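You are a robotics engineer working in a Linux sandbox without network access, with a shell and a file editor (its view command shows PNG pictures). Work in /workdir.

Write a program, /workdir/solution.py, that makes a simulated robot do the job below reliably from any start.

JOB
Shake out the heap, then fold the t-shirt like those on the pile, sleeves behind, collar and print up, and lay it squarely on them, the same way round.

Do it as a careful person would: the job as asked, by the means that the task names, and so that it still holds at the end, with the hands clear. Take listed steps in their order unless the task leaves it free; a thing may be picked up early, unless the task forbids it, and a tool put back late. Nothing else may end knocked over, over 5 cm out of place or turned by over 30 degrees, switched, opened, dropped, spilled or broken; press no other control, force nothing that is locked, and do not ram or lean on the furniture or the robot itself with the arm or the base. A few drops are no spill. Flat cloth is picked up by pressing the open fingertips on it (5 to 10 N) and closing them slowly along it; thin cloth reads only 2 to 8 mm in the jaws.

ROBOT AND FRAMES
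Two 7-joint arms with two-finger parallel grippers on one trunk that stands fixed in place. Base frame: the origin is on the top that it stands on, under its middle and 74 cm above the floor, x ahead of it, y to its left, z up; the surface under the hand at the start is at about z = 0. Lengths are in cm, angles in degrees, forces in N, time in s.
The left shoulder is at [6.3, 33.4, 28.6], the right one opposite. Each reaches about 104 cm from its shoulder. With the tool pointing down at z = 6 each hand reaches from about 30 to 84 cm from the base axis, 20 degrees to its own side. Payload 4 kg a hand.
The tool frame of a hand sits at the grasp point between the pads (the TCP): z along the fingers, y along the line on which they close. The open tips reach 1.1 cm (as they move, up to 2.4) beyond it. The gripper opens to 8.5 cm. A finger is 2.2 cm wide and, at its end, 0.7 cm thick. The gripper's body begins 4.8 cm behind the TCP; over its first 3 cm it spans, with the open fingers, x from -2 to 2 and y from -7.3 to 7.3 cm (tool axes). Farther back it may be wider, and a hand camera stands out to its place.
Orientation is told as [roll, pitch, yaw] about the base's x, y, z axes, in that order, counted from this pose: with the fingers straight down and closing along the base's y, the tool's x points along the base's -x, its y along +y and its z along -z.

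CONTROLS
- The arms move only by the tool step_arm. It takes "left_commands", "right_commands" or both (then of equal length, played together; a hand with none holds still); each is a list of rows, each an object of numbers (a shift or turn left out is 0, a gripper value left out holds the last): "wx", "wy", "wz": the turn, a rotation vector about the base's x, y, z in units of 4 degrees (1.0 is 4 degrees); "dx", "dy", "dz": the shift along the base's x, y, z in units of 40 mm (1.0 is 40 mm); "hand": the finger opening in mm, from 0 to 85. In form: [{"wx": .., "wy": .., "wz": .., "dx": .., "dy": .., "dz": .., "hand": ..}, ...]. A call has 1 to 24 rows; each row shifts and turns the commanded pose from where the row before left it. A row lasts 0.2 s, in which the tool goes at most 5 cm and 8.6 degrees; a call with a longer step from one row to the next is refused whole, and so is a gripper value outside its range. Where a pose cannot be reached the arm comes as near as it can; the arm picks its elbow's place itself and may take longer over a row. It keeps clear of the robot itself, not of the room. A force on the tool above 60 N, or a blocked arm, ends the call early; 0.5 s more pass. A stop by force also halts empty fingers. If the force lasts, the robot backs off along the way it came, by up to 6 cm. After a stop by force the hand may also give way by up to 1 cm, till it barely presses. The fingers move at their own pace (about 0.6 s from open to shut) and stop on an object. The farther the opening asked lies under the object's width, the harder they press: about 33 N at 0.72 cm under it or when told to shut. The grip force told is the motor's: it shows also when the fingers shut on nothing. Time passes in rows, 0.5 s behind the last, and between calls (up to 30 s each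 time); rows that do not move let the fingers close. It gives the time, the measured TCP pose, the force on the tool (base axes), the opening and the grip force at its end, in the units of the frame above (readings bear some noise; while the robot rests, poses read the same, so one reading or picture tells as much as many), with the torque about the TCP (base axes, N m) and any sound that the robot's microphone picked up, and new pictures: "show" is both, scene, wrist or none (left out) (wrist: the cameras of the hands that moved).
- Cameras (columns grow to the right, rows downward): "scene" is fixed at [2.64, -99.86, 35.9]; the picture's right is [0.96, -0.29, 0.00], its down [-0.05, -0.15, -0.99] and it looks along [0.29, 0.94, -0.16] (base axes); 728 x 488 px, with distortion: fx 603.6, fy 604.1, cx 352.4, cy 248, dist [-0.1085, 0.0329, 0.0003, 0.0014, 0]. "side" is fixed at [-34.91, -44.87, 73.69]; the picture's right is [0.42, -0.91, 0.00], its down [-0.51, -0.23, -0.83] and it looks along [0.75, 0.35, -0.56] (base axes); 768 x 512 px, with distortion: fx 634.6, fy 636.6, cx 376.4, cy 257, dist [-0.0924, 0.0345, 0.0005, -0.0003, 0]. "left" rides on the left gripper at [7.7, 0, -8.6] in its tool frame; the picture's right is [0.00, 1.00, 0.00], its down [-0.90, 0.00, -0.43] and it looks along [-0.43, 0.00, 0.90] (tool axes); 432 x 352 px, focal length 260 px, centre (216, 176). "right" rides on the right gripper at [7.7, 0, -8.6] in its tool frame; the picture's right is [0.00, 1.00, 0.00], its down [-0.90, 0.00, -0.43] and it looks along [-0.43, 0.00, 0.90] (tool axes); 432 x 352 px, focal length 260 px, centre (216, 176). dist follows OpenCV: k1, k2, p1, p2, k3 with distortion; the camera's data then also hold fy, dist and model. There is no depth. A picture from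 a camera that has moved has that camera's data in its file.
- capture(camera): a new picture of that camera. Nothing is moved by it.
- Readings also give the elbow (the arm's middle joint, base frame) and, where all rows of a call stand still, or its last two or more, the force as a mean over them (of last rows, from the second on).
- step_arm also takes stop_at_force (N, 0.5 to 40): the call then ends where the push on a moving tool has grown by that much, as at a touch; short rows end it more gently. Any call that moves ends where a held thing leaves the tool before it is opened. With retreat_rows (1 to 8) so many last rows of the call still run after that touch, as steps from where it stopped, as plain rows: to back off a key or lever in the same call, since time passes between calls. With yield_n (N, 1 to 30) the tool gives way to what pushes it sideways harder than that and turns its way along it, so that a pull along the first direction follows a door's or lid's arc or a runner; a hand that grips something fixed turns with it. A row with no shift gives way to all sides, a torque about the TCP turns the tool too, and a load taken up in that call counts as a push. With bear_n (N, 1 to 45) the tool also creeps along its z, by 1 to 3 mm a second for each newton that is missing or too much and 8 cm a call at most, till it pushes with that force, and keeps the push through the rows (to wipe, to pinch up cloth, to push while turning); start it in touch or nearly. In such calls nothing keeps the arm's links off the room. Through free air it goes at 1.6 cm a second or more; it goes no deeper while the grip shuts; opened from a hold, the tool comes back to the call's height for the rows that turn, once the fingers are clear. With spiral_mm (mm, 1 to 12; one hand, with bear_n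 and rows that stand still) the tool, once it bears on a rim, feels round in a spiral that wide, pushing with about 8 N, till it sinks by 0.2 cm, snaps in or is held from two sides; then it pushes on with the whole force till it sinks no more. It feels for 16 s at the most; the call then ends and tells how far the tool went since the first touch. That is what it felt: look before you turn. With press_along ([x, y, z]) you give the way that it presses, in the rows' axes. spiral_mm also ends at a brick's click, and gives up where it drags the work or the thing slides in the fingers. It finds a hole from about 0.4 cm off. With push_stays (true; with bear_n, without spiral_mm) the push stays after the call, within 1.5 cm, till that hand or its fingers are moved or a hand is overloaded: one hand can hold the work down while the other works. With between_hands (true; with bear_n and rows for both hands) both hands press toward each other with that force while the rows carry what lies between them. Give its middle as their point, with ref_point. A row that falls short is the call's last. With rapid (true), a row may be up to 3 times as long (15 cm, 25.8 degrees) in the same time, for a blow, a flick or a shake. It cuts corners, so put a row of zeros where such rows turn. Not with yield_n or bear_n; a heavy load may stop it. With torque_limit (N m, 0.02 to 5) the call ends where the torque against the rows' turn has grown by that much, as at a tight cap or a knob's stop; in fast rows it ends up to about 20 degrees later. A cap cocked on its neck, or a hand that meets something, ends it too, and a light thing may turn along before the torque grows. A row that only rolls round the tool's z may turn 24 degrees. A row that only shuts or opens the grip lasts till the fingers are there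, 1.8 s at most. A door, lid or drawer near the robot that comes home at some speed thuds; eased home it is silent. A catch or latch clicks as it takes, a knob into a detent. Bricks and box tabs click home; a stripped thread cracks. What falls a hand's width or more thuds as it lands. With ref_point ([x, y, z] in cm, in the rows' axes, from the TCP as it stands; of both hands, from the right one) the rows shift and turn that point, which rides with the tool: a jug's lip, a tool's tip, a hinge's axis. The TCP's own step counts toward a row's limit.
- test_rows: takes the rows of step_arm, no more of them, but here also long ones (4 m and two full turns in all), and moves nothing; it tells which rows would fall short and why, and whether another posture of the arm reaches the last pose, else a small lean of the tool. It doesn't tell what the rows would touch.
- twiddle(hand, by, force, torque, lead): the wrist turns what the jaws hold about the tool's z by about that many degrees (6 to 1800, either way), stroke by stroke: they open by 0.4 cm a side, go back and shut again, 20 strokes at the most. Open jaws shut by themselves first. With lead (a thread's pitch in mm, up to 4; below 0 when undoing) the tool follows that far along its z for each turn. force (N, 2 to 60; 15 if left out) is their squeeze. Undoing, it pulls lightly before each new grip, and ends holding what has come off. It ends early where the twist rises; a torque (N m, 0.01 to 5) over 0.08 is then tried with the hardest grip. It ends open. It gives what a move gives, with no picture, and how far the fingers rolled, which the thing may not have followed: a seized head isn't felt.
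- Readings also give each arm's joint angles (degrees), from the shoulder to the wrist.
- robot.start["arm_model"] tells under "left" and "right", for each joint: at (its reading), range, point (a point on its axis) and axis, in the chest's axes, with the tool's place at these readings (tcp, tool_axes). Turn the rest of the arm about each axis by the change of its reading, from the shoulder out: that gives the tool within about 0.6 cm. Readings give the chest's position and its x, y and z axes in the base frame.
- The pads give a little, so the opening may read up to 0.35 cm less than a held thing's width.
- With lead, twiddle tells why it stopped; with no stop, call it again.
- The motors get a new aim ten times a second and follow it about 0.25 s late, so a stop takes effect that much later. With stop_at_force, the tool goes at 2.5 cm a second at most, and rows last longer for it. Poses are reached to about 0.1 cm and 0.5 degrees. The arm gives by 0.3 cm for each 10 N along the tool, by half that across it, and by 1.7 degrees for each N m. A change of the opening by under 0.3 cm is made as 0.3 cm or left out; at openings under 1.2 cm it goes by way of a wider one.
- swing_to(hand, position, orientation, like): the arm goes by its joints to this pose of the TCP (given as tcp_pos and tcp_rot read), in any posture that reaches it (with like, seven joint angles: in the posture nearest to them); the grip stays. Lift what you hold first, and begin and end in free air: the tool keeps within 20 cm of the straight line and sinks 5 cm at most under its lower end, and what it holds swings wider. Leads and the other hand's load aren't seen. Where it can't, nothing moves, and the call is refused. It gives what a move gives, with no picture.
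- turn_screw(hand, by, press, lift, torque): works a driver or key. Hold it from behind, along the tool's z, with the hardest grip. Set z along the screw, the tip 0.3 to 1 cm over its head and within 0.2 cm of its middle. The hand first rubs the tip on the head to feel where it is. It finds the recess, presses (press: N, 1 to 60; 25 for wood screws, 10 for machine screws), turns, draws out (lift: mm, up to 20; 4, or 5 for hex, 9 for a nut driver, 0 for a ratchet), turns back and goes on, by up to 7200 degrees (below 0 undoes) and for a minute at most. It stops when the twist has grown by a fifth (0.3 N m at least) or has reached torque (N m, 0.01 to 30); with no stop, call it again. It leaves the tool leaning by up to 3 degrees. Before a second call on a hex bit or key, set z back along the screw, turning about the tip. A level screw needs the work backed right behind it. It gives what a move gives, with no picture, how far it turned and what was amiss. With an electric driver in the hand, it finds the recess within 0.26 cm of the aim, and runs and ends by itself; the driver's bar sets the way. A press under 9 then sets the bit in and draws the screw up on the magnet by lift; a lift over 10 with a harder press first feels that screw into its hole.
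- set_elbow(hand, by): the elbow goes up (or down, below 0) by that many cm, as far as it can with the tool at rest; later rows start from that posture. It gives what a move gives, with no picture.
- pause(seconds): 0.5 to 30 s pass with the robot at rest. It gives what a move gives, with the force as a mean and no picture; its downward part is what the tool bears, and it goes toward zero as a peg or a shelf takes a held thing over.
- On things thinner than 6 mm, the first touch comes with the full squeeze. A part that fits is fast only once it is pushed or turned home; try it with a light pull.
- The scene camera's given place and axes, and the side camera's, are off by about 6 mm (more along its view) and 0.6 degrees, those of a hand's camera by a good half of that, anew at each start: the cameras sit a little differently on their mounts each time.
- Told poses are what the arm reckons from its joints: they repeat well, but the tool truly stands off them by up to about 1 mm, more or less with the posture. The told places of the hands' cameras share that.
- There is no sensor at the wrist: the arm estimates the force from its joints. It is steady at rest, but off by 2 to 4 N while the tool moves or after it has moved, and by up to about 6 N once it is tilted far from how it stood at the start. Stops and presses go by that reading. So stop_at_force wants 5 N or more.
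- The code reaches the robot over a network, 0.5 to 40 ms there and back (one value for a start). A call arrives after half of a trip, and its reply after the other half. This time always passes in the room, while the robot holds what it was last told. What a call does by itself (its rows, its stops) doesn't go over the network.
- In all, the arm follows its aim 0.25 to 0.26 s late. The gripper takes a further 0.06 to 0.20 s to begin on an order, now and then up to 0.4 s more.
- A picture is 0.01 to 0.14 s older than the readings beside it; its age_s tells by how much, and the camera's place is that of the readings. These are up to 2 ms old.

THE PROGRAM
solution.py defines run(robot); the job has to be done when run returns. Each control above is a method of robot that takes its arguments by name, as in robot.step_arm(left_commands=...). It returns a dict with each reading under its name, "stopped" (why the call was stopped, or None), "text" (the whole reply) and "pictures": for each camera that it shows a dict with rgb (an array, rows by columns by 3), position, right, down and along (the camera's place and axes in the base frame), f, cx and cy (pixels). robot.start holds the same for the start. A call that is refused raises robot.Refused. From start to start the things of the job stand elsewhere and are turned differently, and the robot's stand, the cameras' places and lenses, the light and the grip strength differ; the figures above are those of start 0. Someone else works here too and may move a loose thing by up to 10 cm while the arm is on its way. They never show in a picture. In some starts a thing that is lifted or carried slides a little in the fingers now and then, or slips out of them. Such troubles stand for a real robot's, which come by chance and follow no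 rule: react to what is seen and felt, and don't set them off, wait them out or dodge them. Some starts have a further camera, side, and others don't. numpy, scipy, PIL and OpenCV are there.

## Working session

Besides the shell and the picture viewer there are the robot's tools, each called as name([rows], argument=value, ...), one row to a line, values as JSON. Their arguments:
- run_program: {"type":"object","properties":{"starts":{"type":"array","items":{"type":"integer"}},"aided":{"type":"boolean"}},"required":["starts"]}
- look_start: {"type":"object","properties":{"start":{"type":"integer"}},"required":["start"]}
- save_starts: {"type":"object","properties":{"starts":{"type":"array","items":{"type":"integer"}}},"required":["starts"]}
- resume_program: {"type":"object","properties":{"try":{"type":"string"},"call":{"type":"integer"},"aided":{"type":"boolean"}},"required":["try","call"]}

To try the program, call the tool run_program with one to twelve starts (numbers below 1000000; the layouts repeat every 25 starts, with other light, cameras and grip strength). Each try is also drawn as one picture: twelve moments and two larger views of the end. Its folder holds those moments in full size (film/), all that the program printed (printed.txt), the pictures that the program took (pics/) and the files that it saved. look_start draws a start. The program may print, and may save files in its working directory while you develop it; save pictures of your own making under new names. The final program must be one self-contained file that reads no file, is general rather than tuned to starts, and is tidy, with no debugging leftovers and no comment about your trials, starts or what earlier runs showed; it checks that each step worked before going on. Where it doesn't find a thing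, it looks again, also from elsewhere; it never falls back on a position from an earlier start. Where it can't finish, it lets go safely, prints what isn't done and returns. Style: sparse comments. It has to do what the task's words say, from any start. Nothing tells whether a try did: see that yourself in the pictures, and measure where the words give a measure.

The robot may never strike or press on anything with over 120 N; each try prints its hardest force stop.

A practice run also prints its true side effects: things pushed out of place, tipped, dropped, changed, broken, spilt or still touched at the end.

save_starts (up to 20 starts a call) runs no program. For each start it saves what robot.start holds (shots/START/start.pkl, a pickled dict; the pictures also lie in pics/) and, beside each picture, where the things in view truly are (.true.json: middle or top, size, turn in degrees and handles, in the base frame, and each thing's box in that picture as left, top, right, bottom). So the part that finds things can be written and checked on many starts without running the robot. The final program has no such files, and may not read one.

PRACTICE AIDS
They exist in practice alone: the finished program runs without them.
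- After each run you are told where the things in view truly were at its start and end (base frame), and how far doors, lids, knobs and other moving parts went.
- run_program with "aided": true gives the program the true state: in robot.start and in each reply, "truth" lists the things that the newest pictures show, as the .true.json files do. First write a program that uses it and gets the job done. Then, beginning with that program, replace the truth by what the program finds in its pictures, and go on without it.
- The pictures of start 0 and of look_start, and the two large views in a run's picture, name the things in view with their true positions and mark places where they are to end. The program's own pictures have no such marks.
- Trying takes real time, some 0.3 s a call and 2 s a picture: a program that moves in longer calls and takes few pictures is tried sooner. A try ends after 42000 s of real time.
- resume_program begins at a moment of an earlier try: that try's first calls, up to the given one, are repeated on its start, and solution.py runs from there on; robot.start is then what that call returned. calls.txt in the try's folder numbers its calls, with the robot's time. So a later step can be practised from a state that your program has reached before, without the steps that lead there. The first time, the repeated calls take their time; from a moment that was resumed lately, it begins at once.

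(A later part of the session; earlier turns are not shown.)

```bash
cd /workdir; cat src/b_motion.py
```

```text
class Rig:
    """Moves the arms and keeps their newest readings."""

    def __init__(self, robot, room):
        self.robot, self.room, self.state = robot, room, robot.start
        self.random = np.random.default_rng(0)

    def now(self, hand):
        axes = Rotation.from_euler("xyz", self.state[hand + "_tcp_rot"], degrees=True).as_matrix() @ DOWN_POSE
        return poses_of(np.array([self.state[hand + "_tcp_pos"]]), axes[None])[0]

    def width(self, hand):
        return self.state[hand + "_width"]

    def picture(self, camera):
        return self.robot.capture(camera=camera)["pictures"][camera]

    def settle(self):
        self.state = self.robot.pause(seconds=0.5)

    def play(self, rows, **options):
        count = len(next(iter(rows.values())))
        size = int(np.ceil(count / np.ceil(count / 24)))
        for i in range(0, count, size):
            self.state = self.robot.step_arm(**{h + "_commands": r[i:i + size] for h, r in rows.items()}, **options)
            if self.state["stopped"]:
                return False
        return True

    @staticmethod
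    def rows(way, opening=None):
        axes = tool_axes(way)
        turns = Rotation.from_matrix(axes[1:] @ np.swapaxes(axes[:-1], 1, 2)).as_rotvec(degrees=True)
        steps = np.c_[np.diff(way[:, :3], axis=0), turns] / 4
        rows = [dict(zip(("dx", "dy", "dz", "wx", "wy", "wz"), map(float, s))) for s in steps]
        if opening is not None:
            rows[0]["hand"] = opening
        return rows

    def from_here(self, hand, way):
        way = np.atleast_2d(np.array(way, float))
        here = self.now(hand)
        here[3] = way[0, 3] + wrap(here[3] - way[0, 3])
        return np.vstack([here, way])

    def follow(self, ways, step=4.8, opening=None, **options):
        """Leads the hands along their ways together and checks that they got there."""
        ways = in_rows({h: self.from_here(h, w) for h, w in ways.items()}, step)
        if not self.play({h: self.rows(w, opening) for h, w in ways.items()}, **options):
            raise Trouble(self.state["stopped"])
        for hand, way in ways.items():
            if np.linalg.norm(self.now(hand)[:3] - way[-1, :3]) > 1.5:
                raise Trouble(f"the {hand} hand fell short")

    def route(self, hand, start, goal, other, floor=16.0, tries=150):
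        """A free way for one hand while the other rests, or None."""
        arm = self.room.arms[hand]
        ends = [start, goal]
        raised = [p + [0, 0, max(floor - p[2], 0), 0, 0, 0] for p in ends]
        room = [self.room.spare({hand: p, OTHER[hand]: other}, False) for p in ends]
        if room[1] < -1.8:
            return None
        need = min(0.0, min(room) - 0.4)
        found = []
        for attempt in range(tries):
            aside = [p + np.r_[unit(p[:2] - other[:2]), 0, 0, 0, 0] * self.random.choice([0, 0, 5, 10]) * (attempt > 0)
                     for p in raised]
            knots = q = arm.joints(np.array(aside))[0]
            if attempt % 4:
                share = np.sort(self.random.uniform(0.1, 0.9, 1 + attempt % 2))[:, None]
                spread = np.array([30, 20, 25, 0, 15, 50]) * (0.3 + attempt / tries)
                via = q[0] + share * (q[1] - q[0]) + self.random.normal(size=(len(share), 6)) * spread
                knots = np.vstack([q[0], np.clip(via, Arm.LIMITS[0] + 3, Arm.LIMITS[1] - 3), q[1]])
            middle = arm.poses(np.vstack([np.linspace(a, b, 16) for a, b in zip(knots, knots[1:])]))
            way = np.vstack([start, raised[0], middle, raised[1], goal])
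            way[:, 3] = np.unwrap(way[:, 3], period=360)
            if middle[:, 2].min() < min(floor, raised[0][2], raised[1][2]) - 4:
                continue
            way = in_rows({hand: way})[hand]
            room = self.room.spare({hand: way, OTHER[hand]: other})
            if room >= need:
                found.append((min(room, 3.0) - 0.1 * len(way), attempt, way))
                if room > 1.5 or len(found) > 8:
                    break
        return max(found)[2] if found else None

    def travel(self, goals, opening=None):
        """Takes empty hands to their goals, one after the other."""
        for detour in (False, True):
            for order in itertools.permutations(goals):
                legs = [(h, self.rest(h)) for h in HANDS] * detour + [(h, goals[h]) for h in order]
                for legs in (legs, legs[1::-1] + legs[2:])[:1 + detour]:
                    place, ways = {h: self.now(h) for h in HANDS}, []
                    for hand, goal in legs:
                        ways.append(self.route(hand, place[hand], goal, place[OTHER[hand]]))
                        place[hand] = goal
                        if ways[-1] is None:
                            break
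                    else:
                        for (hand, _), way in zip(legs, ways):
                            self.follow({hand: way[1:]}, opening=opening)
                            self.raise_elbow(hand)
                        return
        raise Trouble("no free way for the arms")

    def raise_elbow(self, hand):
        """Brings the elbow back into the upright plane that the plans count on."""
        arm, here = self.room.arms[hand], self.now(hand)
        balls, _, (q,) = arm.body(here)
        off, roll = np.linalg.norm(balls[0, 3] - self.state[hand + "_elbow"]), abs(self.state[hand + "_joint angles"][2])
        if roll > 60 or (roll > 35 and abs(q[1]) > 12) or off > 8:
            side = 1 if hand == "left" else -1
            try:
                self.state = self.robot.swing_to(
                    hand=hand, position=self.state[hand + "_tcp_pos"], orientation=self.state[hand + "_tcp_rot"],
                    like=[float(a) for a in (-side * q[0], q[1], 0, q[2], side * q[3], q[4], side * q[5])])
            except self.robot.Refused:
                pass
        elif off > 4:
            self.state = self.robot.set_elbow(hand=hand, by=15)

    def rest(self, hand, avoid=None):
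        """A pose beside the working place, clear of the wall and of the other arm's way."""
        base = self.room.arms[hand].shoulder[:2]
        bearings = np.arange(45, -100, -7) * (1 if hand == "left" else -1)
        poses = np.array([pose(base + 27 * heading(a), z, a) for a in bearings for z in (30, 38)])
        room, balls, _ = self.room.alone(hand, poses)
        if avoid is not None:
            room = np.minimum(room, self.room.apart(balls[:, None], self.room.alone(OTHER[hand], avoid)[1]).min(1) - 1)
        return poses[np.argmax(room >= min(2.0, room.max()))]

    def bring(self, ways, opening):
        """Takes the hands to the beginnings of their ways; a hand that has none goes aside."""
        goals = {h: np.atleast_2d(w)[0] for h, w in ways.items()}
        for hand in set(HANDS) - set(ways):
            goals[hand] = self.rest(hand, np.atleast_2d(ways[OTHER[hand]]))
        self.travel({h: g for h, g in goals.items() if h in ways or np.linalg.norm(self.now(h)[:3] - g[:3]) > 2}, opening)
```

```bash
cd /workdir; cat src/e_plan.py src/f_hands.py
```

```text
# ---------------------------------------------------------------- planning

PINCH_Z = 2.7
HOVER = 10.0


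def lifted(poses, by):
    return np.asarray(poses) + [0, 0, by, 0, 0, 0]


def track(frame, closing, *points):
    """Poses from points (u, v, z, lean toward the closing bearing) of a frame; closing counts from its u."""
    points = np.array([np.r_[p, 0][:4] for p in points], float)
    angle = frame.angle + closing
    return np.c_[frame.world(points[:, :2]), points[:, 2], np.full(len(points), angle + 90),
                 points[:, 3:] * heading(angle)]


class Planner:
    """Chooses the hands for one or two tracks, and how they turn and lean along them."""

    LEANS = np.array(list(itertools.product((-30, -15, 0, 15, 30), (-45, -30, -15, 0, 15, 30, 45))), float)

    def __init__(self, room):
        self.room = room

    @staticmethod
    def shortage(room):
        return np.maximum(2.5 - room, 0) ** 2 + 60 * np.maximum(-room, 0) + 30 * (room < 0)

    def leaned(self, hand, poses, turn, pinched):
        """Each pose with each lean: poses, costs, balls. Both fingertips must be level where they pinch."""
        poses = np.repeat(poses[..., None, :], len(self.LEANS), -2)
        poses[..., 3] += turn
        side = np.moveaxis(heading(poses[..., 3]), 0, -1)
        poses[..., 4:] += self.LEANS[:, :1] * side + self.LEANS[:, 1:] * side[..., ::-1] * [-1, 1]
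        room, balls, q = self.room.alone(hand, poses.reshape(-1, 6))
        cost = (self.shortage(room) + (q[:, 3] / 45) ** 2).reshape(poses.shape[:-1]) + self.LEANS ** 2 @ [1 / 350, 1 / 1100]
        if pinched:
            cost[..., 0, :] += 1e3 * (self.LEANS[:, 1] != 0) + (self.LEANS[:, 0] / 15) ** 2
        return poses, cost, balls.reshape(*cost.shape, -1, 3)

    def rough(self, hand, tracks):
        """A quick cost for each of many tracks."""
        return np.min([self.leaned(hand, tracks, turn, False)[1].min(-1).sum(-1) for turn in (0, 180)], 0)

    def smoothest(self, cost):
        """The cheapest sequence of leans; cost has an axis for the steps and one for each hand."""
        change = ((self.LEANS[:, None] - self.LEANS) ** 2).sum(-1) / 300
        change = np.where(change > 3.1, 1e4, change)
        if cost.ndim == 3:
            change = (change[:, None, :, None] + change[None, :, None, :]).reshape(cost[0].size, -1)
        total, back = cost[0].ravel(), []
        for step in cost[1:]:
            sums = total[:, None] + change
            back.append(sums.argmin(0))
            total = sums.min(0) + step.ravel()
        path = [total.argmin()]
        for earlier in back[::-1]:
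            path.append(earlier[path[-1]])
        return total.min(), np.unravel_index(path[::-1], cost.shape[1:])

    def plan(self, tracks, hands=None, turns=(0, 20, -20), held=None):
        """Gives the cost and the ways (hand -> poses), which are None if there is no room.

        With held (hand -> pose) the tracks go on from a grip that is already closed.
        """
        best = (np.inf, None)
        tracks = [np.vstack([lifted(t[0], 0 if held else HOVER), t, lifted(t[-1], HOVER * (t[-1, 2] < 15))]) for t in tracks]
        for order in [hands] if hands else itertools.permutations(HANDS, len(tracks)):
            choices = []
            for hand, way in zip(order, tracks):
                angles = [wrap(held[hand][3] - way[0, 3])] if held else [t + flip for t in turns for flip in (0, 180)]
                options = [self.leaned(hand, way, a, not held) for a in angles]
                extra = [0 if held else (wrap(2 * a) / 30) ** 2 for a in angles]
                options = [(p, c + e, b) for (p, c, b), e in zip(options, extra)]
                choices.append(sorted(options, key=lambda o: o[1].min(1).sum())[:3])
            for choice in itertools.product(*choices):
                if sum(c.min(1).sum() for _, c, _ in choice) >= min(best[0], 400):
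                    continue
                cost = choice[0][1]
                if len(choice) == 2:
                    a, b = choice[0][2], choice[1][2]
                    gaps = np.array([self.room.apart(p[:, None], q[None]) for p, q in zip(a, b)])
                    cost = cost[:, :, None] + choice[1][1][:, None] + self.shortage(gaps)
                cost[1] += cost[0]
                cost[-2] += cost[-1]
                total, picks = self.smoothest(cost[1:-1])
                ways = {h: o[0][1 + np.arange(len(i)), i] for h, o, i in zip(order, choice, picks)}
                whole = {h: np.vstack([lifted(w[0], 0 if held else HOVER), w]) for h, w in ways.items()}
                if total < min(best[0], 900) and self.room.spare(in_rows(whole)) > -0.9:
                    best = (total, ways)
        return best


# ---------------------------------------------------------------- handling cloth

class Hands:
    def __init__(self, rig):
        self.rig, self.planner = rig, Planner(rig.room)

    def plan(self, tracks, **options):
        ways = self.planner.plan(tracks, **options)[1]
        if ways is None:
            raise Trouble("no room for the arms")
        return ways

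    def approach(self, ways, opening=35):
        dense = in_rows(ways)
        self.rig.bring({h: np.vstack([lifted(w[0], HOVER), w]) for h, w in dense.items()}, opening)

    def pinch(self, ways, force=7):
        self.rig.follow({h: w[0] for h, w in ways.items()}, step=4)
        self.rig.play({h: [{}, {}, {"hand": 0}] for h in ways}, bear_n=force, press_along=[0, 0, -1])
        self.check(ways)

    def check(self, hands):
        for hand in hands:
            if self.rig.width(hand) < 0.06:
                raise Trouble(f"the {hand} hand holds nothing")

    def carry(self, ways, part=slice(1, None), step=4.8):
        self.rig.follow({h: w[part] for h, w in ways.items()}, step)
        self.check(ways)

    def release(self, hands, opening=30, away=(0.0, 0.0)):
        self.rig.play({h: [{"hand": opening}] for h in hands})
        self.rig.follow({h: [lifted(self.rig.now(h), z) + np.r_[away, 0, 0, 0, 0] for z in (3, HOVER)] for h in hands})


def held_line(*stations):
    """Two tracks from stations (middle, bearing that the cloth faces, width, height) of a line between the hands."""
    return [np.array([pose(middle + side * width / 2 * heading(angle + 90), z, angle + 90)
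                      for middle, angle, width, z in stations]) for side in (1, -1)]


def arc(frame, closing, start, end, rise, low=PINCH_Z, lean=0.0):
    """A track that turns a point of the cloth over, from start to end (u, v)."""
    start, end = np.array(start, float), np.array(end, float)
    turn = np.radians([0, 30, 60, 90, 120, 150, 180])
    share = (1 - np.cos(turn)) / 2
    return track(frame, closing, *[(*(start + s * (end - start)), PINCH_Z + rise * np.sin(t) + s * (low - PINCH_Z), lean * s)
                                   for s, t in zip(share, turn)])
```

```bash
cd /workdir; cat src/c_vision.py src/d_look.py src/z_dev.py
```

```text
# ---------------------------------------------------------------- pictures

def rays(pic, points):
    d = np.asarray(points, float) - pic["position"]
    depth = d @ pic["along"]
    near = np.maximum(depth, 1e-3)
    return d @ pic["right"] / near, d @ pic["down"] / near, depth


def project(pic, points):
    x, y, depth = rays(pic, points)
    r2 = x * x + y * y
    hidden = (depth < 1) | (r2 > 1.5)
    if "dist" in pic:
        k1, k2, p1, p2, k3 = pic["dist"]
        gain = 1 + k1 * r2 + k2 * r2 ** 2 + k3 * r2 ** 3
        x, y = (x * gain + 2 * p1 * x * y + p2 * (r2 + 2 * x * x),
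                y * gain + p1 * (r2 + 2 * y * y) + 2 * p2 * x * y)
    u, v = pic["cx"] + pic["f"] * x, pic["cy"] + pic.get("fy", pic["f"]) * y
    return np.where(hidden, -9, u).astype("f4"), np.where(hidden, -9, v).astype("f4")


def sample(pic, image, points):
    """The image's values at a grid of points; NaN where they are out of view."""
    u, v = project(pic, points)
    return cv2.remap(image, u, v, cv2.INTER_LINEAR, borderMode=cv2.BORDER_CONSTANT, borderValue=[np.nan] * 4)


def logs(rgb, blur=0.7):
    return np.log(cv2.GaussianBlur(rgb.astype("f4"), (0, 0), blur) + 6)


def tealness(lg):
    return np.minimum(lg[..., 1], lg[..., 2] + 0.12) - lg[..., 0] - 1.5 * np.maximum(lg[..., 2] - lg[..., 1] - 0.15, 0)


def yellowness(lg):
    return (lg[..., 0] + lg[..., 1]) / 2 - lg[..., 2]


def behind_fingers(x, y):
    return ((y > 0.09 + np.clip(np.abs(x) - 0.5, 0, 0.2)) & (np.abs(x) > 0.28)) | (y > 0.5)


def blocked(pic, room, poses, own=None):
    """Where the robot itself is in the picture."""
    height, width = pic["rgb"].shape[:2]
    mask = np.zeros((height, width), "u1")
    rods = list(Room.FIXED) + [(at(a.shoulder, 0), a.shoulder, 5.0) for a in room.arms.values()]
    balls = [(c, r) for a, b, r in rods for c in np.linspace(a, b, int(np.linalg.norm(np.subtract(a, b)) / r) + 2)]
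    for hand, p in poses.items():
        body = list(zip(room.arms[hand].body(p)[0][0], Arm.RADII + 1.0))
        balls += body[:3] if hand == own else body
    for centre, radius in balls:
        depth = rays(pic, centre)[2]
        u, v = project(pic, centre)
        if depth > radius and u != -9:
            reach = np.linalg.norm(centre - pic["position"])
            cv2.circle(mask, (int(u), int(v)), int(pic["f"] * radius * reach / depth ** 2), 1, -1)
    if own:
        y, x = (np.mgrid[:height, :width] - np.array([pic["cy"], pic["cx"]])[:, None, None]) / pic["f"]
        mask |= behind_fingers(x, y)
    return mask > 0


def find_table(pics):
    """Fits the table's outline: it is grey, and the wall and the floor around it are warmer in colour."""
    images = []
    for pic in pics:
        lg = logs(pic["rgb"], 0.9)
        lg[(tealness(lg) > 0.15) | (lg.max(-1) < np.log(40))] = np.nan
        images.append(lg[..., 0] - lg[..., 2] + 0.25 * lg[..., 1])
        images.append(lg[..., 0] - lg[..., 2])

    def steps(angle, wall, side, lengthwise, far):
        frame = Frame((0, 0), angle)
        grid = np.stack(np.meshgrid(wall, side, indexing="ij"), -1)
        points = np.dstack([frame.world(grid), np.zeros(grid.shape[:2])])
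        total = 0
        for pic, image in zip(pics, images[(0 if far else 1)::2]):
            seen = sample(pic, image, points)
            seen = seen if lengthwise else seen.T
            total = total + np.nan_to_num(np.clip(seen[2:] - seen[:-2], -0.15, 0.15))
        return np.pad(total, ((1, 1), (0, 0)))

    grid = np.arange(-130.0, 130.5)
    depth, length = (int(s) for s in TABLE_SIZE)
    best = (-np.inf,)
    for angle in np.arange(-75, 76, 1.5):
        ends = np.cumsum(ndimage.maximum_filter1d(steps(angle, grid, grid, True, False), 1, 0), 1)
        sides = np.cumsum(steps(angle, grid, grid, False, False), 1)
        u, v = np.meshgrid(np.arange(150, 130 + depth), np.arange(135, 125 + length), indexing="ij")
        edges = [ends[u, v] - ends[u, v - length], ends[u - depth, v - length] - ends[u - depth, v],
                 sides[v, u] - sides[v, u - depth], sides[v - length, u - depth] - sides[v - length, u]]
        score = sum(ndimage.uniform_filter(np.sign(e) * np.abs(e) ** 0.8, 3) for e in edges)
        i = np.unravel_index(score.argmax(), score.shape)
        best = max(best, (score[i], angle, grid[u[i]], grid[v[i]]))
    _, rough, wall, side = best
    offsets = wall + np.arange(-6, 6, 0.4)
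    fits = []
    for angle in rough + np.arange(-2.5, 2.6, 0.5):
        score = steps(angle, offsets, side - np.arange(2, length - 2), True, True).sum(1)
        fits.append((score.max(), angle, offsets[score.argmax()]))
    _, angle, wall = max(fits)
    return Table(Frame((0, 0), angle).world([wall, side]), angle)


class View:
    """A picture with its colours set against the table's grey: where cloth is, and where the print."""

    def __init__(self, pic, room, poses, own=None):
        self.pic = pic
        hidden = blocked(pic, room, poses, own)
        lg = logs(pic["rgb"], 0.5)
        grid = np.stack(np.meshgrid(*(-np.arange(3, s - 2, 1.5) for s in TABLE_SIZE)), -1)
        grey = sample(pic, np.where((hidden | (tealness(lg) > 0.15))[..., None], np.nan, lg),
                      np.dstack([room.table.world(grid), np.zeros(grid.shape[:2])])).reshape(-1, 3)
        grey = grey[np.isfinite(grey[:, 0])]
        if len(grey) > 40:
            lg = lg - np.median(grey - grey.mean(1, keepdims=True), axis=0).astype("f4")
        teal = tealness(lg)
        level = np.median(teal[teal > 0.3]) if (teal > 0.3).sum() > 50 else 0.6
        teal = np.clip(teal / np.clip(0.75 * level, 0.35, 0.6), 0, 1)
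        lit = lg.max(-1) > np.log(26)
        sun = self.print_in(lg, teal > 0.5)
        whole = ndimage.binary_closing((teal > 0.5) | sun, iterations=4)
        holes = ndimage.binary_fill_holes(whole) & ~whole & ndimage.binary_dilation(sun, iterations=25)
        rim = (whole | holes) & ndimage.binary_dilation(sun | holes, iterations=7)
        self.layers = np.dstack([np.maximum(teal * lit, rim), sun, lg[..., 1]]).astype("f4")
        self.layers[hidden] = np.nan

    @staticmethod
    def print_in(lg, teal):
        """The warm patches that lie in teal; strong yellow may also lie at its edge."""
        labels, count = ndimage.label((lg[..., 0] - lg[..., 2] > 0.35) & (lg[..., 0] > np.log(45)))
        index = np.arange(count + 1)
        ring = np.where(ndimage.maximum_filter(labels, 7) > 0, 0, ndimage.maximum_filter(labels, 11))
        share = np.bincount(ring.ravel(), teal.ravel(), count + 1) / (np.bincount(ring.ravel(), None, count + 1) + 1)
        yellow = ndimage.mean((yellowness(lg) > 0.9) & (lg[..., 0] - lg[..., 1] < 0.35), labels, index)
        return ((index > 0) & ((share > 0.62) | ((share > 0.2) & (yellow > 0.25))))[labels]


class Chart:
    """What the views agree on, seen from above at the height z."""

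    CELL = 0.25

    def __init__(self, views, table, z=0.4):
        self.table, self.views = table, views
        grid = np.stack(np.meshgrid(*(-np.arange(-4, s + 4, self.CELL) for s in TABLE_SIZE), indexing="ij"), -1)
        self.xy = table.world(grid)
        points = np.dstack([self.xy, np.full(grid.shape[:2], z)])
        self.layers = np.array([sample(v.pic, v.layers, points) for v in views])
        known = np.isfinite(self.layers[..., 0])
        self.count = known.sum(0)
        self.on_table = table.inside(self.xy) > 0
        cloth = np.where(known, self.layers[..., 0], 1).min(0) > 0.5
        self.cloth = ndimage.binary_opening(cloth & (self.count > 0), iterations=1)
        self.sun = np.nan_to_num(self.layers[..., 1]).max(0) > 0.5

    def cells(self, xy):
        return (4 - self.table.local(xy)) / self.CELL

    def place(self, cells):
        return self.table.world(4 - np.asarray(cells, float) * self.CELL)

    def read(self, image, xy):
        cells = self.cells(xy)
        return ndimage.map_coordinates(image.astype("f4"), np.moveaxis(cells, -1, 0), order=1, mode="nearest")

    def blobs(self, mask, least):
        """The connected parts of at least so many square cm, largest first."""
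        labels, count = ndimage.label(mask)
        areas = np.bincount(labels.ravel())[1:] * self.CELL ** 2
        return [labels == i + 1 for i in np.argsort(-areas) if areas[i] >= least]

    def middle(self, mask):
        return self.xy[mask].mean(0)

    def area(self, mask):
        return mask.sum() * self.CELL ** 2


class Pile(Frame):
    """The top shirt of the pile; u points at its collar."""

    def __init__(self, centre, angle, length, width, top):
        super().__init__(centre, angle)
        self.length, self.width, self.top = length, width, top

    def distance(self, xy):
        """How far points are outside the pile and its board."""
        out = np.abs(self.local(xy)) - [self.length / 2 + 3, self.width / 2 + 3]
        return np.linalg.norm(np.maximum(out, 0), axis=-1) + np.minimum(out.max(-1), 0)


def box_of(points, rough):
    """The rectangle that fits the points, with its u within 30 degrees of the rough bearing."""
    fits = []
    for angle in rough + np.arange(-30, 30, 0.5):
        uv = Frame((0, 0), angle).local(points)
        low, high = np.percentile(uv, [1.5, 98.5], axis=0)
        fits.append((np.prod(high - low), angle))
    frame = Frame((0, 0), min(fits)[1])
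    low, high = np.percentile(frame.local(points), [0.3, 99.7], axis=0)
    return Frame(frame.world((low + high) / 2), frame.angle), high - low


def read_pile(views, table, near):
    """Measures a folded shirt with its print up from two or more views, or gives None."""
    lines = []
    for view in views:
        chart = Chart([view], table, 4.0)
        suns = chart.blobs(ndimage.binary_opening(chart.sun & chart.cloth, iterations=5), 8)
        suns = [m for m in map(chart.middle, suns) if np.linalg.norm(m - near) < 16]
        if suns:
            lines.append((np.array(view.pic["position"]), unit(at(suns[0], 4.0) - view.pic["position"])))
    if len(lines) < 2:
        return None
    flat = [np.eye(3) - np.outer(d, d) for _, d in lines]
    sun = np.linalg.lstsq(sum(flat), sum(f @ p for f, (p, _) in zip(flat, lines)), rcond=None)[0]
    chart = Chart(views, table, sun[2] - 0.4)
    tops = [b for b in chart.blobs(ndimage.binary_fill_holes(chart.cloth), 200) if chart.read(b, sun[None])[0] > 0.5]
    if not tops:
        return None
    top = ndimage.binary_opening(tops[0], iterations=4)
    box, (length, width) = box_of(chart.xy[top], bearing(chart.middle(top) - sun[:2]))
    if not (15 < width < 26 and 18 < length < 30 and chart.area(top) > 0.8 * length * width):
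        return None
    return Pile(box.centre, box.angle, length, width, sun[2])


class Eyes:
    """Takes the hand cameras to where they see something."""

    def __init__(self, rig):
        self.rig, self.room = rig, rig.room

    def view(self, camera):
        poses = {h: self.rig.now(h) for h in HANDS}
        return View(self.rig.picture(camera), self.room, poses, camera if camera in HANDS else None)

    def stations(self, hand, points, height, slant):
        """Poses that see the points, those first whose line of sight has the slant asked for."""
        leans = range(-36, 37, 6)
        options = np.array(list(itertools.product(range(0, 360, 15), leans, leans, (0, 6, 12), (-0.33, -0.22, -0.1))))
        poses = np.c_[np.zeros((len(options), 3)), options[:, :3]]
        axes, target = tool_axes(poses), (points.min(0) + points.max(0)) / 2
        sight = np.einsum("nij,nj->ni", axes, CAMERA_AXES[2] + options[:, 4:] * CAMERA_AXES[1])
        sight /= np.linalg.norm(sight, axis=1)[:, None]
        eye = target + sight * ((height - options[:, 3] - target[2]) / np.minimum(sight[:, 2], -0.1))[:, None]
        poses[:, :3] = eye - axes @ CAMERA_AT
        x, y, z = np.einsum("kj,nij,npi->knp", CAMERA_AXES, axes, points - eye[:, None], optimize=True)
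        x, y = x / z, y / z
        missed = (np.abs(x) > 0.8) | (y < -0.65) | behind_fingers(x, y)
        cost = 40 * np.linalg.norm(sight[:, :2] - slant, axis=1) + 0.3 * options[:, 3] + 45 * missed.mean(1)
        near = np.argsort(cost)[:4000]
        poses, cost = poses[near], cost[near]
        room, _, q = self.room.alone(hand, poses)
        present = self.room.arms[hand].joints(self.rig.now(hand))[0]
        cost += 0.02 * np.abs(q - present).max(1) + 0.08 * np.abs(q[:, 3]) + 2 * np.maximum(3 - room, 0)
        order = [i for i in np.argsort(cost) if room[i] > 0.5 and abs(q[i, 3]) < 60]
        return [(cost[i], hand, poses[i]) for i in order[:40:8]]

    def look_at(self, points, height=57.0, slant=(0.0, 0.0), hands=HANDS):
        options = [s for h in hands for s in self.stations(h, np.atleast_2d(points), height, slant)]
        for _, hand, station in sorted(options, key=lambda s: s[0]):
            try:
                self.rig.bring({hand: station}, 85)
            except Trouble:
                continue
            self.rig.settle()
            return self.view(hand)
        raise Trouble("no place to look from")

    def pile_at(self, near):
        """Looks at a place from three sides and measures the pile, if it is there."""
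        hand = min(HANDS, key=lambda h: np.linalg.norm(near - self.room.arms[h].shoulder[:2]))
        out = unit(near - self.room.arms[hand].shoulder[:2])
        views = [self.look_at(at(near, 4), 48, hands=[hand])]
        chart = Chart(views, self.room.table, 4.0)
        parts = [b for b in chart.blobs(chart.cloth, 60) if np.linalg.norm(chart.middle(b) - near) < 20]
        if not parts or chart.area(parts[0] & chart.sun) < 15:
            return None
        near = chart.middle(parts[0])
        views += [self.look_at(at(near, 4), 42, s * across(out), [hand]) for s in (-0.3, 0.3)]
        return read_pile(views, self.room.table, near)

    def find_pile(self, views):
        """Tries the teal things that the views show, then the parts of the table that they don't."""
        table, tried = self.room.table, []
        for _ in range(10):
            chart = Chart(views, table, 3.0)
            parts = sorted(chart.blobs(chart.cloth & chart.on_table, 30), key=lambda b: -(b & chart.sun).sum())
            places = [chart.middle(b) for b in parts]
            unseen = ndimage.distance_transform_edt((chart.count == 0) & chart.on_table) * chart.CELL
            if unseen.max() > 4:
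                places.append(chart.place(np.unravel_index(unseen.argmax(), unseen.shape)))
            places += [table.world([-u, -v]) for v in (100, 60, 20) for u in (60, 25)]
            near = next((p for p in places if all(np.linalg.norm(p - t) > 10 for t in tried)), None)
            if near is None:
                break
            tried.append(near)
            try:
                pile = self.pile_at(near)
            except Trouble:
                continue
            if pile:
                return pile
            views = views + [self.view(h) for h in HANDS]
        return None


# ---- development only
import os, sys, time, pickle, traceback
INRUN = 'runs' in os.getcwd()
LOG = open('log.txt', 'w', buffering=1) if INRUN else sys.stdout
START = int(os.getcwd().split('start')[-1].split('_')[0]) if INRUN and 'start' in os.getcwd() else 0
T0 = time.time()
np.set_printoptions(precision=1, suppress=True, linewidth=200)
def log(*a): LOG.write(' '.join(map(str, a)) + '\n')
class Spy:
    def __init__(s, robot): s.r = robot; s.start = robot.start; s.Refused = robot.Refused; s.n = 0; s.truth = {}; s.note(robot.start)
    def note(s, r):
        for t in r.get('truth') or []:
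            if 'own_corners' in t: s.truth = t
    def __getattr__(s, name):
        def call(**kw):
            r = getattr(s.r, name)(**kw); s.n += 1; s.note(r)
            who = [f.name for f in traceback.extract_stack()[:-1] if f.name not in ('play', 'follow', 'call', '<module>')][-3:]
            if 'left_tcp_pos' in r and name != 'capture':
                n = max([len(v) for v in kw.values() if isinstance(v, list)] + [0])
                hs = [h for h in HANDS if h + '_commands' in kw or kw.get('hand') == h]
                log(f"#{s.n} [{time.time()-T0:.0f}s t={r['t']:.1f}] {name}/{n} {'>'.join(who)} {r['stopped'] or ''} " + ' | '.join(
                    f"{h[0]} {np.round(r[h+'_tcp_pos'],1).tolist()} F{r[h+'_force']} w{r[h+'_width']}/{r[h+'_finger_force']} q{np.round(r[h+'_joint angles']).astype(int).tolist()}" for h in hs))
            else: log(f"#{s.n} {name} {kw.get('camera','')} {'>'.join(who)}")
            return r
        return call
def dump(name, obj): pickle.dump(obj, open(name + '.pkl', 'wb'))
_View_init = View.__init__
VIEWS = []
def _view_init(self, pic, room, poses, own=None):
    _View_init(self, pic, room, poses, own)
    self.id = len(VIEWS); VIEWS.append(1)
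    if INRUN:
        q = {k: v for k, v in pic.items() if k != 'rgb'}
        dump(f'v{self.id:03d}', (q, cv2.imencode('.png', pic['rgb'])[1], poses, own, (room.table.centre, room.table.angle)))
View.__init__ = _view_init
```

```bash
cd /workdir; cat dev/x_common.py dev/e6.py dev/e7.py dev/fake.py dev/sheet.py dev/load.py dev/why.sh build.sh
```

```text
class X:
    def __init__(s,robot,pile=False):
        s.robot=robot=Spy(robot)
        import pickle
        s.table=Table(*pickle.load(open('/workdir/dev/tables.pkl','rb'))[START%25])
        st=pickle.load(open(f'/workdir/shots/{START%25}/start.pkl','rb'))
        s.room=Room(st,s.table);s.rig=Rig(robot,s.room);s.eyes=Eyes(s.rig);s.hands=Hands(s.rig)
        f=f'/workdir/runs/010_start{START%25}/layout.pkl'
        s.room.pile=Pile(*pickle.load(open(f,'rb'))[2]) if os.path.exists(f) else None
    def look(s,tag,c,h=57,pts=None):
        v=s.eyes.look_at(at(c,0) if pts is None else np.c_[pts,0*pts[:,0]],h);t=s.robot.truth
        log('LOOK',tag,v.id,t.get('own_corners'),t.get('neck'),t.get('lies_open'),t.get('top_z'))
        dump('look_'+tag,(v.id,t,c));return v
    @property
    def corners(s): return np.array(s.robot.truth['own_corners'])[:,:2]
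    @property
    def neck(s): return np.array(s.robot.truth['neck'])[:2]
    def shake(s,hands,d,n=2):
        r=[dict(dx=d[0]/4*k,dy=d[1]/4*k,dz=d[2]/4*k) for k in (1,0,-1,0)]*n
        s.rig.play({h:r for h in hands},rapid=True)
OUT=np.array([[-22,16],[-9,16],[4,21],[11,24],[18,13.5],[22,5]]);OUT=np.vstack([OUT,OUT[::-1]*[1,-1]])
def run(robot):
    x=X(robot);H=x.hands;rig=x.rig;V=(START//25)%12
    F=Frame((39,0),180);pts=F.world(OUT*1.05)
    try:
        for h in HANDS: rig.raise_elbow(h)
        c=x.corners
        P,Q=sorted(c[2:],key=lambda p:F.local(p)[1],reverse=True)
        e=unit(P-Q)*(0,1,2)[V%3];P,Q=P-e,Q+e
        m=(P+Q)/2;a=bearing(P-Q)-90;d=np.linalg.norm(P-Q);b=a+wrap(F.angle-a);W=41-2*(V%3)*.7
        hang=F.world((-19,0))
        t=held_line((m,a,d,PINCH_Z),(m,a,d+4,14),((m+hang)/2,(a+b)/2,34,28),(hang,b,W,37),(F.world((-4,0)),b,W,21),(F.world((12,0)),b,W,3.5))
        w=H.plan(t);H.approach(w,(35,25)[V//6]);H.pinch(w);H.carry(w,slice(1,4));H.carry(w,slice(4,None));H.release(w)
        x.look('1',F.centre,pts=pts);c=x.corners
        P,Q=sorted(c[:2],key=lambda p:F.local(p)[1],reverse=True)
        e=unit(P-Q);n=-across(e);P,Q=P-e*.7+n*1.2,Q+e*.7+n*1.2
        m=(P+Q)/2;a=bearing(P-Q)-90;d=np.linalg.norm(P-Q);b=a+wrap(F.angle-a);log('hem',d)
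        W=d+.3
        t=held_line((m,a,d,PINCH_Z),(m+F.u*8,b,W,16),(F.world((6,0)),b,W,34),(F.world((20,0)),b,W,47),(F.world((6,0)),b,W,35),(F.world((-7,0)),b,W,20),(F.world((-21,0)),b,W,3))
        w=H.plan(t);H.approach(w);H.pinch(w);H.carry(w,slice(1,4))
        if V%4==1: x.shake(w,(0,0,-10))
        if V%4==3: x.shake(w,(10,0,0),3)
        x.eyes.view('scene')
        H.carry(w,slice(4,None),(4.8,3)[V//2%2]);H.release(w)
        v=x.look('2',F.centre,pts=pts);c=x.corners
        hem=c[:2].mean(0);a=bearing(x.neck-hem);S=Frame(hem+heading(a)*20.7,a);l=S.local(c);log('local',l,S.local(x.neck))
        ch=Chart([v],x.table);uv=S.local(ch.xy[ch.blobs(ch.cloth,100)[0]])
        for s in (1,-1):
            h=l[:2][np.argmax(l[:2,1]*s)]+[1.2,-s*0.9]
            k=uv[uv[:,0]>2];k=k[k[:,1]*s>(k[:,1]*s).max()-2.5];k=np.array([k[:,0].mean(),s*((k[:,1]*s).max()-2.3)])
            if abs(k[1])<15: k=np.array([10,s*19])
            log('grips',h,k)
            t=[arc(S,-90*s,p,(p[0],2*wd*s-p[1]),0.8*(abs(p[1])-wd),3.3,(0,20)[V%2]) for p,wd in ((h,8.5),(k,9))]
            w=H.plan(t);H.approach(w);H.pinch(w);H.carry(w,step=3);H.release(w)
            x.look('3' if s>0 else '4',F.centre,pts=pts)
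        t=[arc(S,0,(-19.2,s*7),(17,s*7),15,4,20) for s in ((1,-1) if V%3 else (0,))]
        w=H.plan(t);H.approach(w);H.pinch(w);H.carry(w,step=3.5);H.release(w)
        v=x.look('5',S.world((10,0)),50)
        ch=Chart([v],x.table,1);uv=S.local(ch.xy[ch.blobs(ch.cloth,100)[0]]);u0=np.percentile(uv[np.abs(uv[:,1])<4,0],.5);log('edge',u0)
        pl=x.room.pile;g=S.world((u0+(1.2,2.2)[V//2%2],np.median(uv[uv[:,0]<u0+4,1])));a=S.angle+90;b=a+wrap(pl.angle+180-S.angle)
        t=np.array([pose(g,4,a),pose(S.world((6,0)),14,a),pose(S.world((14,0)),32,a),pose((38,-35),33,(a+b)/2),pose(pl.world((15,0)),30,b),pose(pl.world((3,0)),19,b),pose(pl.world((-9,0)),8,b)])
        w=H.plan([t],turns=(0,));H.approach(w,(50,70)[V//4%2]);H.pinch(w);H.carry(w,slice(1,5));x.eyes.view('scene');H.carry(w,slice(5,None),3);H.release(w)
        x.look('6',pl.centre,45)
    except Trouble as e:
        log('TROUBLE',e,traceback.format_exc()[-400:]);rig.play({h:[{'hand':60}] for h in HANDS})
OUT=np.array([[-22,16],[-9,16],[4,21],[11,24],[18,13.5],[22,5]]);OUT=np.vstack([OUT,OUT[::-1]*[1,-1]])
def run(robot):
    x=X(robot);H=x.hands;rig=x.rig;V=(START//25)%12
    F=Frame((39,0),180);pts=F.world(OUT*1.05)
    def line(P,Q):
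        m=(P+Q)/2;a=bearing(P-Q)-90;return m,a,np.linalg.norm(P-Q),a+wrap(F.angle-a)
    def frame():
        c=x.corners;hem=c[:2].mean(0);a=bearing(x.neck-hem);return Frame(hem+heading(a)*20.7,a)
    def shoulders(P,Q,full,op=35):
        m,a,d,b=line(P,Q);W=d+1;log('sh',d)
        if full: t=held_line((m,a,d,PINCH_Z),(m-F.u*8,b,W,16),(F.world((-8,0)),b,W,32),(F.world((-21,0)),b,W,44),(F.world((-7,0)),b,W,33),(F.world((6,0)),b,W,19),(F.world((19,0)),b,W,3))
        else: t=held_line((m,a,d,PINCH_Z),(m-F.u*4,b,W,12),(m-F.u*12,b,W,22),(m-F.u*17,b,W,24),(m-F.u*6,b,W,14),(m+F.u*3,b,W,3))
        w=H.plan(t);H.approach(w,op);H.pinch(w);H.carry(w,slice(1,4));x.shake(w,(0,0,-7),1);x.eyes.view('scene');H.carry(w,slice(4,None));H.release(w)
    try:
        for h in HANDS: rig.raise_elbow(h)
        c=x.corners
        P,Q=sorted(c[2:],key=lambda p:F.local(p)[1],reverse=True)
        m,a,d,b=line(P,Q);W=41
        hang=F.world((-19,0))
        t=held_line((m,a,d,PINCH_Z),(m,a,d+4,14),((m+hang)/2,(a+b)/2,34,28),(hang,b,W,37),(F.world((-4,0)),b,W,21),(F.world((13,0)),b,W,3.5))
        w=H.plan(t);H.approach(w);H.pinch(w);H.carry(w,slice(1,4));H.carry(w,slice(4,None));H.release(w)
        x.look('1',F.centre,pts=pts);c=x.corners
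        P,Q=sorted(c[:2],key=lambda p:F.local(p)[1],reverse=True)
        if V in (6,7):
            e=unit(P-Q);n=-across(e);k=((12,3.5),(17.5,7.5))[V-6]
            shoulders(x.neck+n*k[1]+e*k[0],x.neck+n*k[1]-e*k[0],True,(25,35)[V-6])
        else:
            e=unit(P-Q);n=-across(e);P,Q=P-e*.5+n*.4,Q+e*.5+n*.4
            m,a,d,b=line(P,Q);log('hem',d);W=d+(1.5,3)[V==8]
            t=held_line((m,a,d,PINCH_Z),(m+F.u*8,b,W,16),(F.world((8,0)),b,W,34),(F.world((22,0)),b,W,47),(F.world((8,0)),b,W,34),(F.world((-7,0)),b,W,19),(F.world((-19,0)),b,W,7),(F.world((-24,0)),b,W,3))
            for k,s in zip(t,(1,-1)):
                if V in (2,3): k[2:6,3]+=s*40*(1 if V==2 else -1)
                if V==4: k[:,3]+=90;k[1:,:2]-=s*F.v*1.5
            w=H.plan(t,turns=(0,));H.approach(w);H.pinch(w);H.carry(w,slice(1,4))
            x.eyes.view('scene')
            if V in (1,9):
                d=in_rows({h:rig.from_here(h,k[4:]) for h,k in w.items()},(9,13)[V==9],20);rig.play({h:rig.rows(k) for h,k in d.items()},rapid=True)
            else: H.carry(w,slice(4,None))
            H.release(w)
        v=x.look('2',F.centre,pts=pts);S=frame()
        if V in (5,10):
            shoulders(S.world((16.8,12)),S.world((16.8,-12)),V==5);v=x.look('2b',F.centre,pts=pts)
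        for s in (1,-1):
            S=frame() if s>0 else S
            ch=Chart([v],x.table);uv=S.local(ch.xy[ch.blobs(ch.cloth,100)[0]])*[1,s]
            k=uv[(uv[:,1]>11)&(uv[:,0]<0)];u0=np.percentile(k[:,0],1)+1.8;k=k[np.abs(k[:,0]-u0)<1];h=np.array([u0,k[:,1].max()-1.0])
            k=uv[uv[:,0]>2];k=k[k[:,1]>k[:,1].max()-2];k=np.array([k[:,0].mean(),k[:,1].max()-1.3])
            if V==11: k=np.array([16,13.5])
            log('grips',h,k)
            t=[arc(S,-90*s,p*[1,s],(p[0],s*(2*wd-p[1]-.5)),0.8*(p[1]-wd),3.3,25) for p,wd in ((h,8.5),(k,9.3))]
            w=H.plan(t);H.approach(w);H.pinch(w);H.carry(w,step=3);H.release(w)
            v=x.look('3' if s>0 else '4',F.centre,pts=pts)
    except Trouble as e:
        log('TROUBLE',e,traceback.format_exc()[-400:]);rig.play({h:[{'hand':60}] for h in HANDS})
# dry run without the simulator: python3 dev/fake.py START
import sys,pickle,json,glob,numpy as np
N=int(sys.argv[1]);src=open('/workdir/solution.py').read().replace("if INRUN and 'start' in os.getcwd() else 0",f"if 0 else {N}").replace("def dump(name, obj): pickle","def dump(name, obj): return\ndef dump2(name, obj): pickle")
exec(compile(src,'solution.py','exec'))
class Fake:
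    class Refused(Exception): pass
    def __init__(s):
        s.start=pickle.load(open(f'/workdir/shots/{N%25}/start.pkl','rb'));s.s=dict(s.start);s.s['stopped']=None;s.n=0
        s.start['truth']=[t for f in glob.glob(f'/workdir/shots/{N%25}/pics/*.true.json') for t in json.load(open(f))['things']]
    def step_arm(s,**kw):
        for h in HANDS:
            for r in kw.get(h+'_commands',[]):
                d=np.array([r.get(k,0) for k in('dx','dy','dz')])*4;w=np.array([r.get(k,0) for k in('wx','wy','wz')])*4
                assert kw.get('rapid') or (np.linalg.norm(d)<=5 and np.linalg.norm(w)<=8.6),(d,w)
                s.s[h+'_tcp_pos']=list(s.s[h+'_tcp_pos']+d);s.s[h+'_tcp_rot']=list((Rotation.from_rotvec(w,degrees=True)*Rotation.from_euler('xyz',s.s[h+'_tcp_rot'],degrees=True)).as_euler('xyz',degrees=True))
                if 'hand' in r: s.s[h+'_width']=max(r['hand']/10,.3)
        return dict(s.s)
    def pause(s,**k): return dict(s.s)
    set_elbow=swing_to=pause
    def capture(s,camera):
        r={'pictures':s.start['pictures']}
        if camera in HANDS:
            R=Rotation.from_euler('xyz',s.s[camera+'_tcp_rot'],degrees=True).as_matrix()@DOWN_POSE
            p=dict(position=s.s[camera+'_tcp_pos']+R@CAMERA_AT,right=R@CAMERA_AXES[0],down=R@CAMERA_AXES[1],along=R@CAMERA_AXES[2],f=260,cx=216,cy=176)
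            o=np.array([[-22,16],[4,16],[4,21],[11,24],[18,13.5],[22,5]]);o=Frame((39,0),180).world(np.vstack([o,o[::-1]*[1,-1]]))
            im=np.full((352,432,3),140,'u1');u,v=project(p,np.c_[o,0*o[:,0]][None]);cv2.fillPoly(im,[np.c_[u[0],v[0]].astype('i4')],(60,140,140));p['rgb']=im;r={'pictures':{camera:p}}
        if camera in HANDS: r['truth']=[dict(own_corners=[[58,14,0],[58,-14,0],[25,22,0],[25,-22,0]],neck=[20,0,0],centre=[39,0,0])]
        return r
run(Fake())
# sheet.py RUN tags(comma) [half-size cm] [px per cm] [cols] [starts]: top views at the looks
exec(open('/workdir/dev/load.py').read())
def getview(d,i):
    q,png,poses,own,tb=pickle.load(open(f'{d}/v{i:03d}.pkl','rb'));q['rgb']=cv2.imdecode(png,1);return q,poses,own,tb
def top(pic,c,r,s,z=0.4,ang=0):
    g=np.arange(r,-r,-1/s);P=Frame(c,ang).world(np.stack(np.meshgrid(g,g,indexing='ij'),-1))
    return np.nan_to_num(sample(pic,pic['rgb'].astype('f4'),np.dstack([P,np.full(P.shape[:2],z)])))[...,::-1].astype('u1').copy()
def dirs(run): return sorted(glob.glob(f'/workdir/runs/{int(run):03d}_start*'),key=lambda d:int(d.split('start')[-1]))
if __name__=='__main__':
    a=sys.argv;r=float(a[3]) if len(a)>3 else 30;s=float(a[4]) if len(a)>4 else 4;ims=[]
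    for d in dirs(a[1]):
        if len(a)>6 and d.split('start')[-1] not in a[6].split(','): continue
        for tag in a[2].split(','):
            f=f'{d}/look_{tag}.pkl'
            if not os.path.exists(f): continue
            i,t,c=pickle.load(open(f,'rb'));im=top(getview(d,i)[0],c,r,s)
            im=np.clip(im*(200/max(np.percentile(im,97),1)),0,255).astype('u1')
            for k,p in enumerate(t.get('own_corners',[])+[t.get('neck',[0,0,0])]): cv2.circle(im,(int((r-p[1]+c[1])*s),int((r-p[0]+c[0])*s)),2,[(0,0,255),(255,0,255),(0,255,255)][k//2],-1)
            cv2.putText(im,d.split('start')[-1]+':'+tag,(2,14),0,.5,(0,0,255),1);ims.append(im)
    mont(ims,'/workdir/dev/a.png',int(a[5]) if len(a)>5 else 6,ims[0].shape[1])
import pickle,time,sys,json,glob,os
for f in sorted(glob.glob('/workdir/src/[a-y]_*.py')): exec(compile(open(f).read(),f,'exec'))
sys.path.insert(0,'/workdir/dev');from mont import mont
np.set_printoptions(precision=1, suppress=True, linewidth=200)
TB=pickle.load(open('/workdir/dev/tables.pkl','rb'))
def layout(i):
    s=pickle.load(open(f'/workdir/shots/{i}/start.pkl','rb'));T=Table(*TB[i]);room=Room(s,T)
    pile=Pile((-22,-14),-45,21,17.6,4.);heap=None
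    f=f'/workdir/runs/010_start{i}/layout.pkl'
    if os.path.exists(f): pile=Pile(*pickle.load(open(f,'rb'))[2])
    for f in glob.glob(f'/workdir/shots/{i}/pics/*.true.json'):
        for t in json.load(open(f))['things']:
            if 'folded' in t['name'] and t['centre'][2]>3: pile=Pile(t['centre'],t['yaw']+90,21,17.6,4.)
            if 'own_corners' in t: heap=t
    room.pile=pile
    return s,room,heap
for d in $(ls -d /workdir/runs/$1_* | sort -V); do t=$(grep -o 'TROUBLE.*' $d/log.txt | cut -c1-40); [ -n "$t" ] && echo "$(basename $d) $(grep -B1 TROUBLE $d/log.txt | head -1| sed -E 's/ q\[[^]]*\]//g' | cut -c1-180) $t"; done
#!/bin/bash
cd /workdir; cat src/[a-y]_*.py src/z_dev.py "$@" > solution.py; python3 -m py_compile solution.py; date
```

View /workdir/start0/pics/000_side.png

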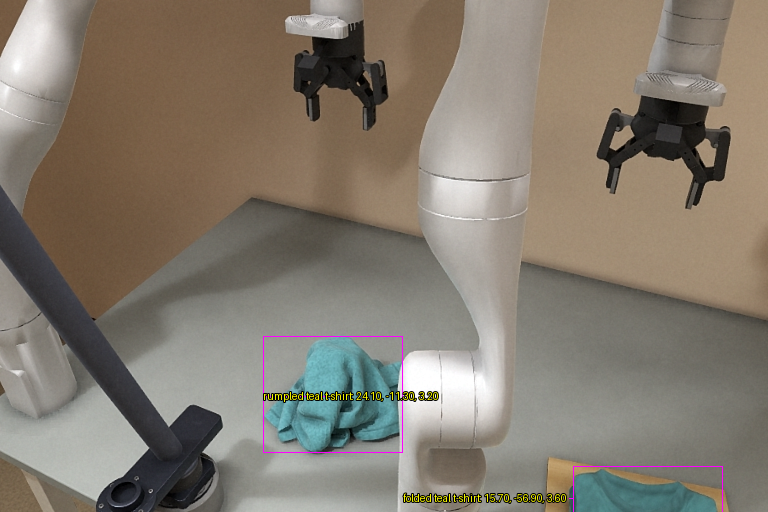

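```bash
cd /workdir; python3 dev/sheet.py 13 1,2,3,4 30 5 4 300,325,575; grep -h "LOOK\|grips\|hem" runs/013_start575/log.txt | cut -c1-250; bash dev/why.sh 013; grep -l Refused runs/013_*/printed.txt; cat runs/013_start300/printed.txt | tail -20
```

```text
LOOK 1 0 [[50.3, 17.2, 0.2], [50.6, -13.0, 0.2], [24.1, -20.5, 1.5], [26.1, 20.5, 1.6]] [35.7, 1.1, 0.6] 0.64 3.8
hem 29.201490029467088
LOOK 2 2 [[64.4, 15.5, 0.5], [65.1, -16.5, 0.9], [35.1, -17.6, 0.8], [33.9, 14.2, 0.8]] [22.8, -1.7, 0.5] 0.93 3.3
grips [-19.   14.5] [16.  13.5]
LOOK 3 3 [[64.6, 14.8, 0.5], [64.6, -3.5, 1.6], [34.0, -14.7, 0.8], [34.8, 13.5, 0.7]] [23.3, -2.5, 0.6] 0.74 2.8
grips [-19.4  14.8] [16.  13.5]
LOOK 4 4 [[65.0, 1.8, 1.2], [64.9, -3.8, 1.6], [34.4, -14.1, 0.7], [33.7, 10.6, 0.9]] [23.5, -1.7, 0.5] 0.55 2.7
runs/013_start375/printed.txt
runs/013_start425/printed.txt
```

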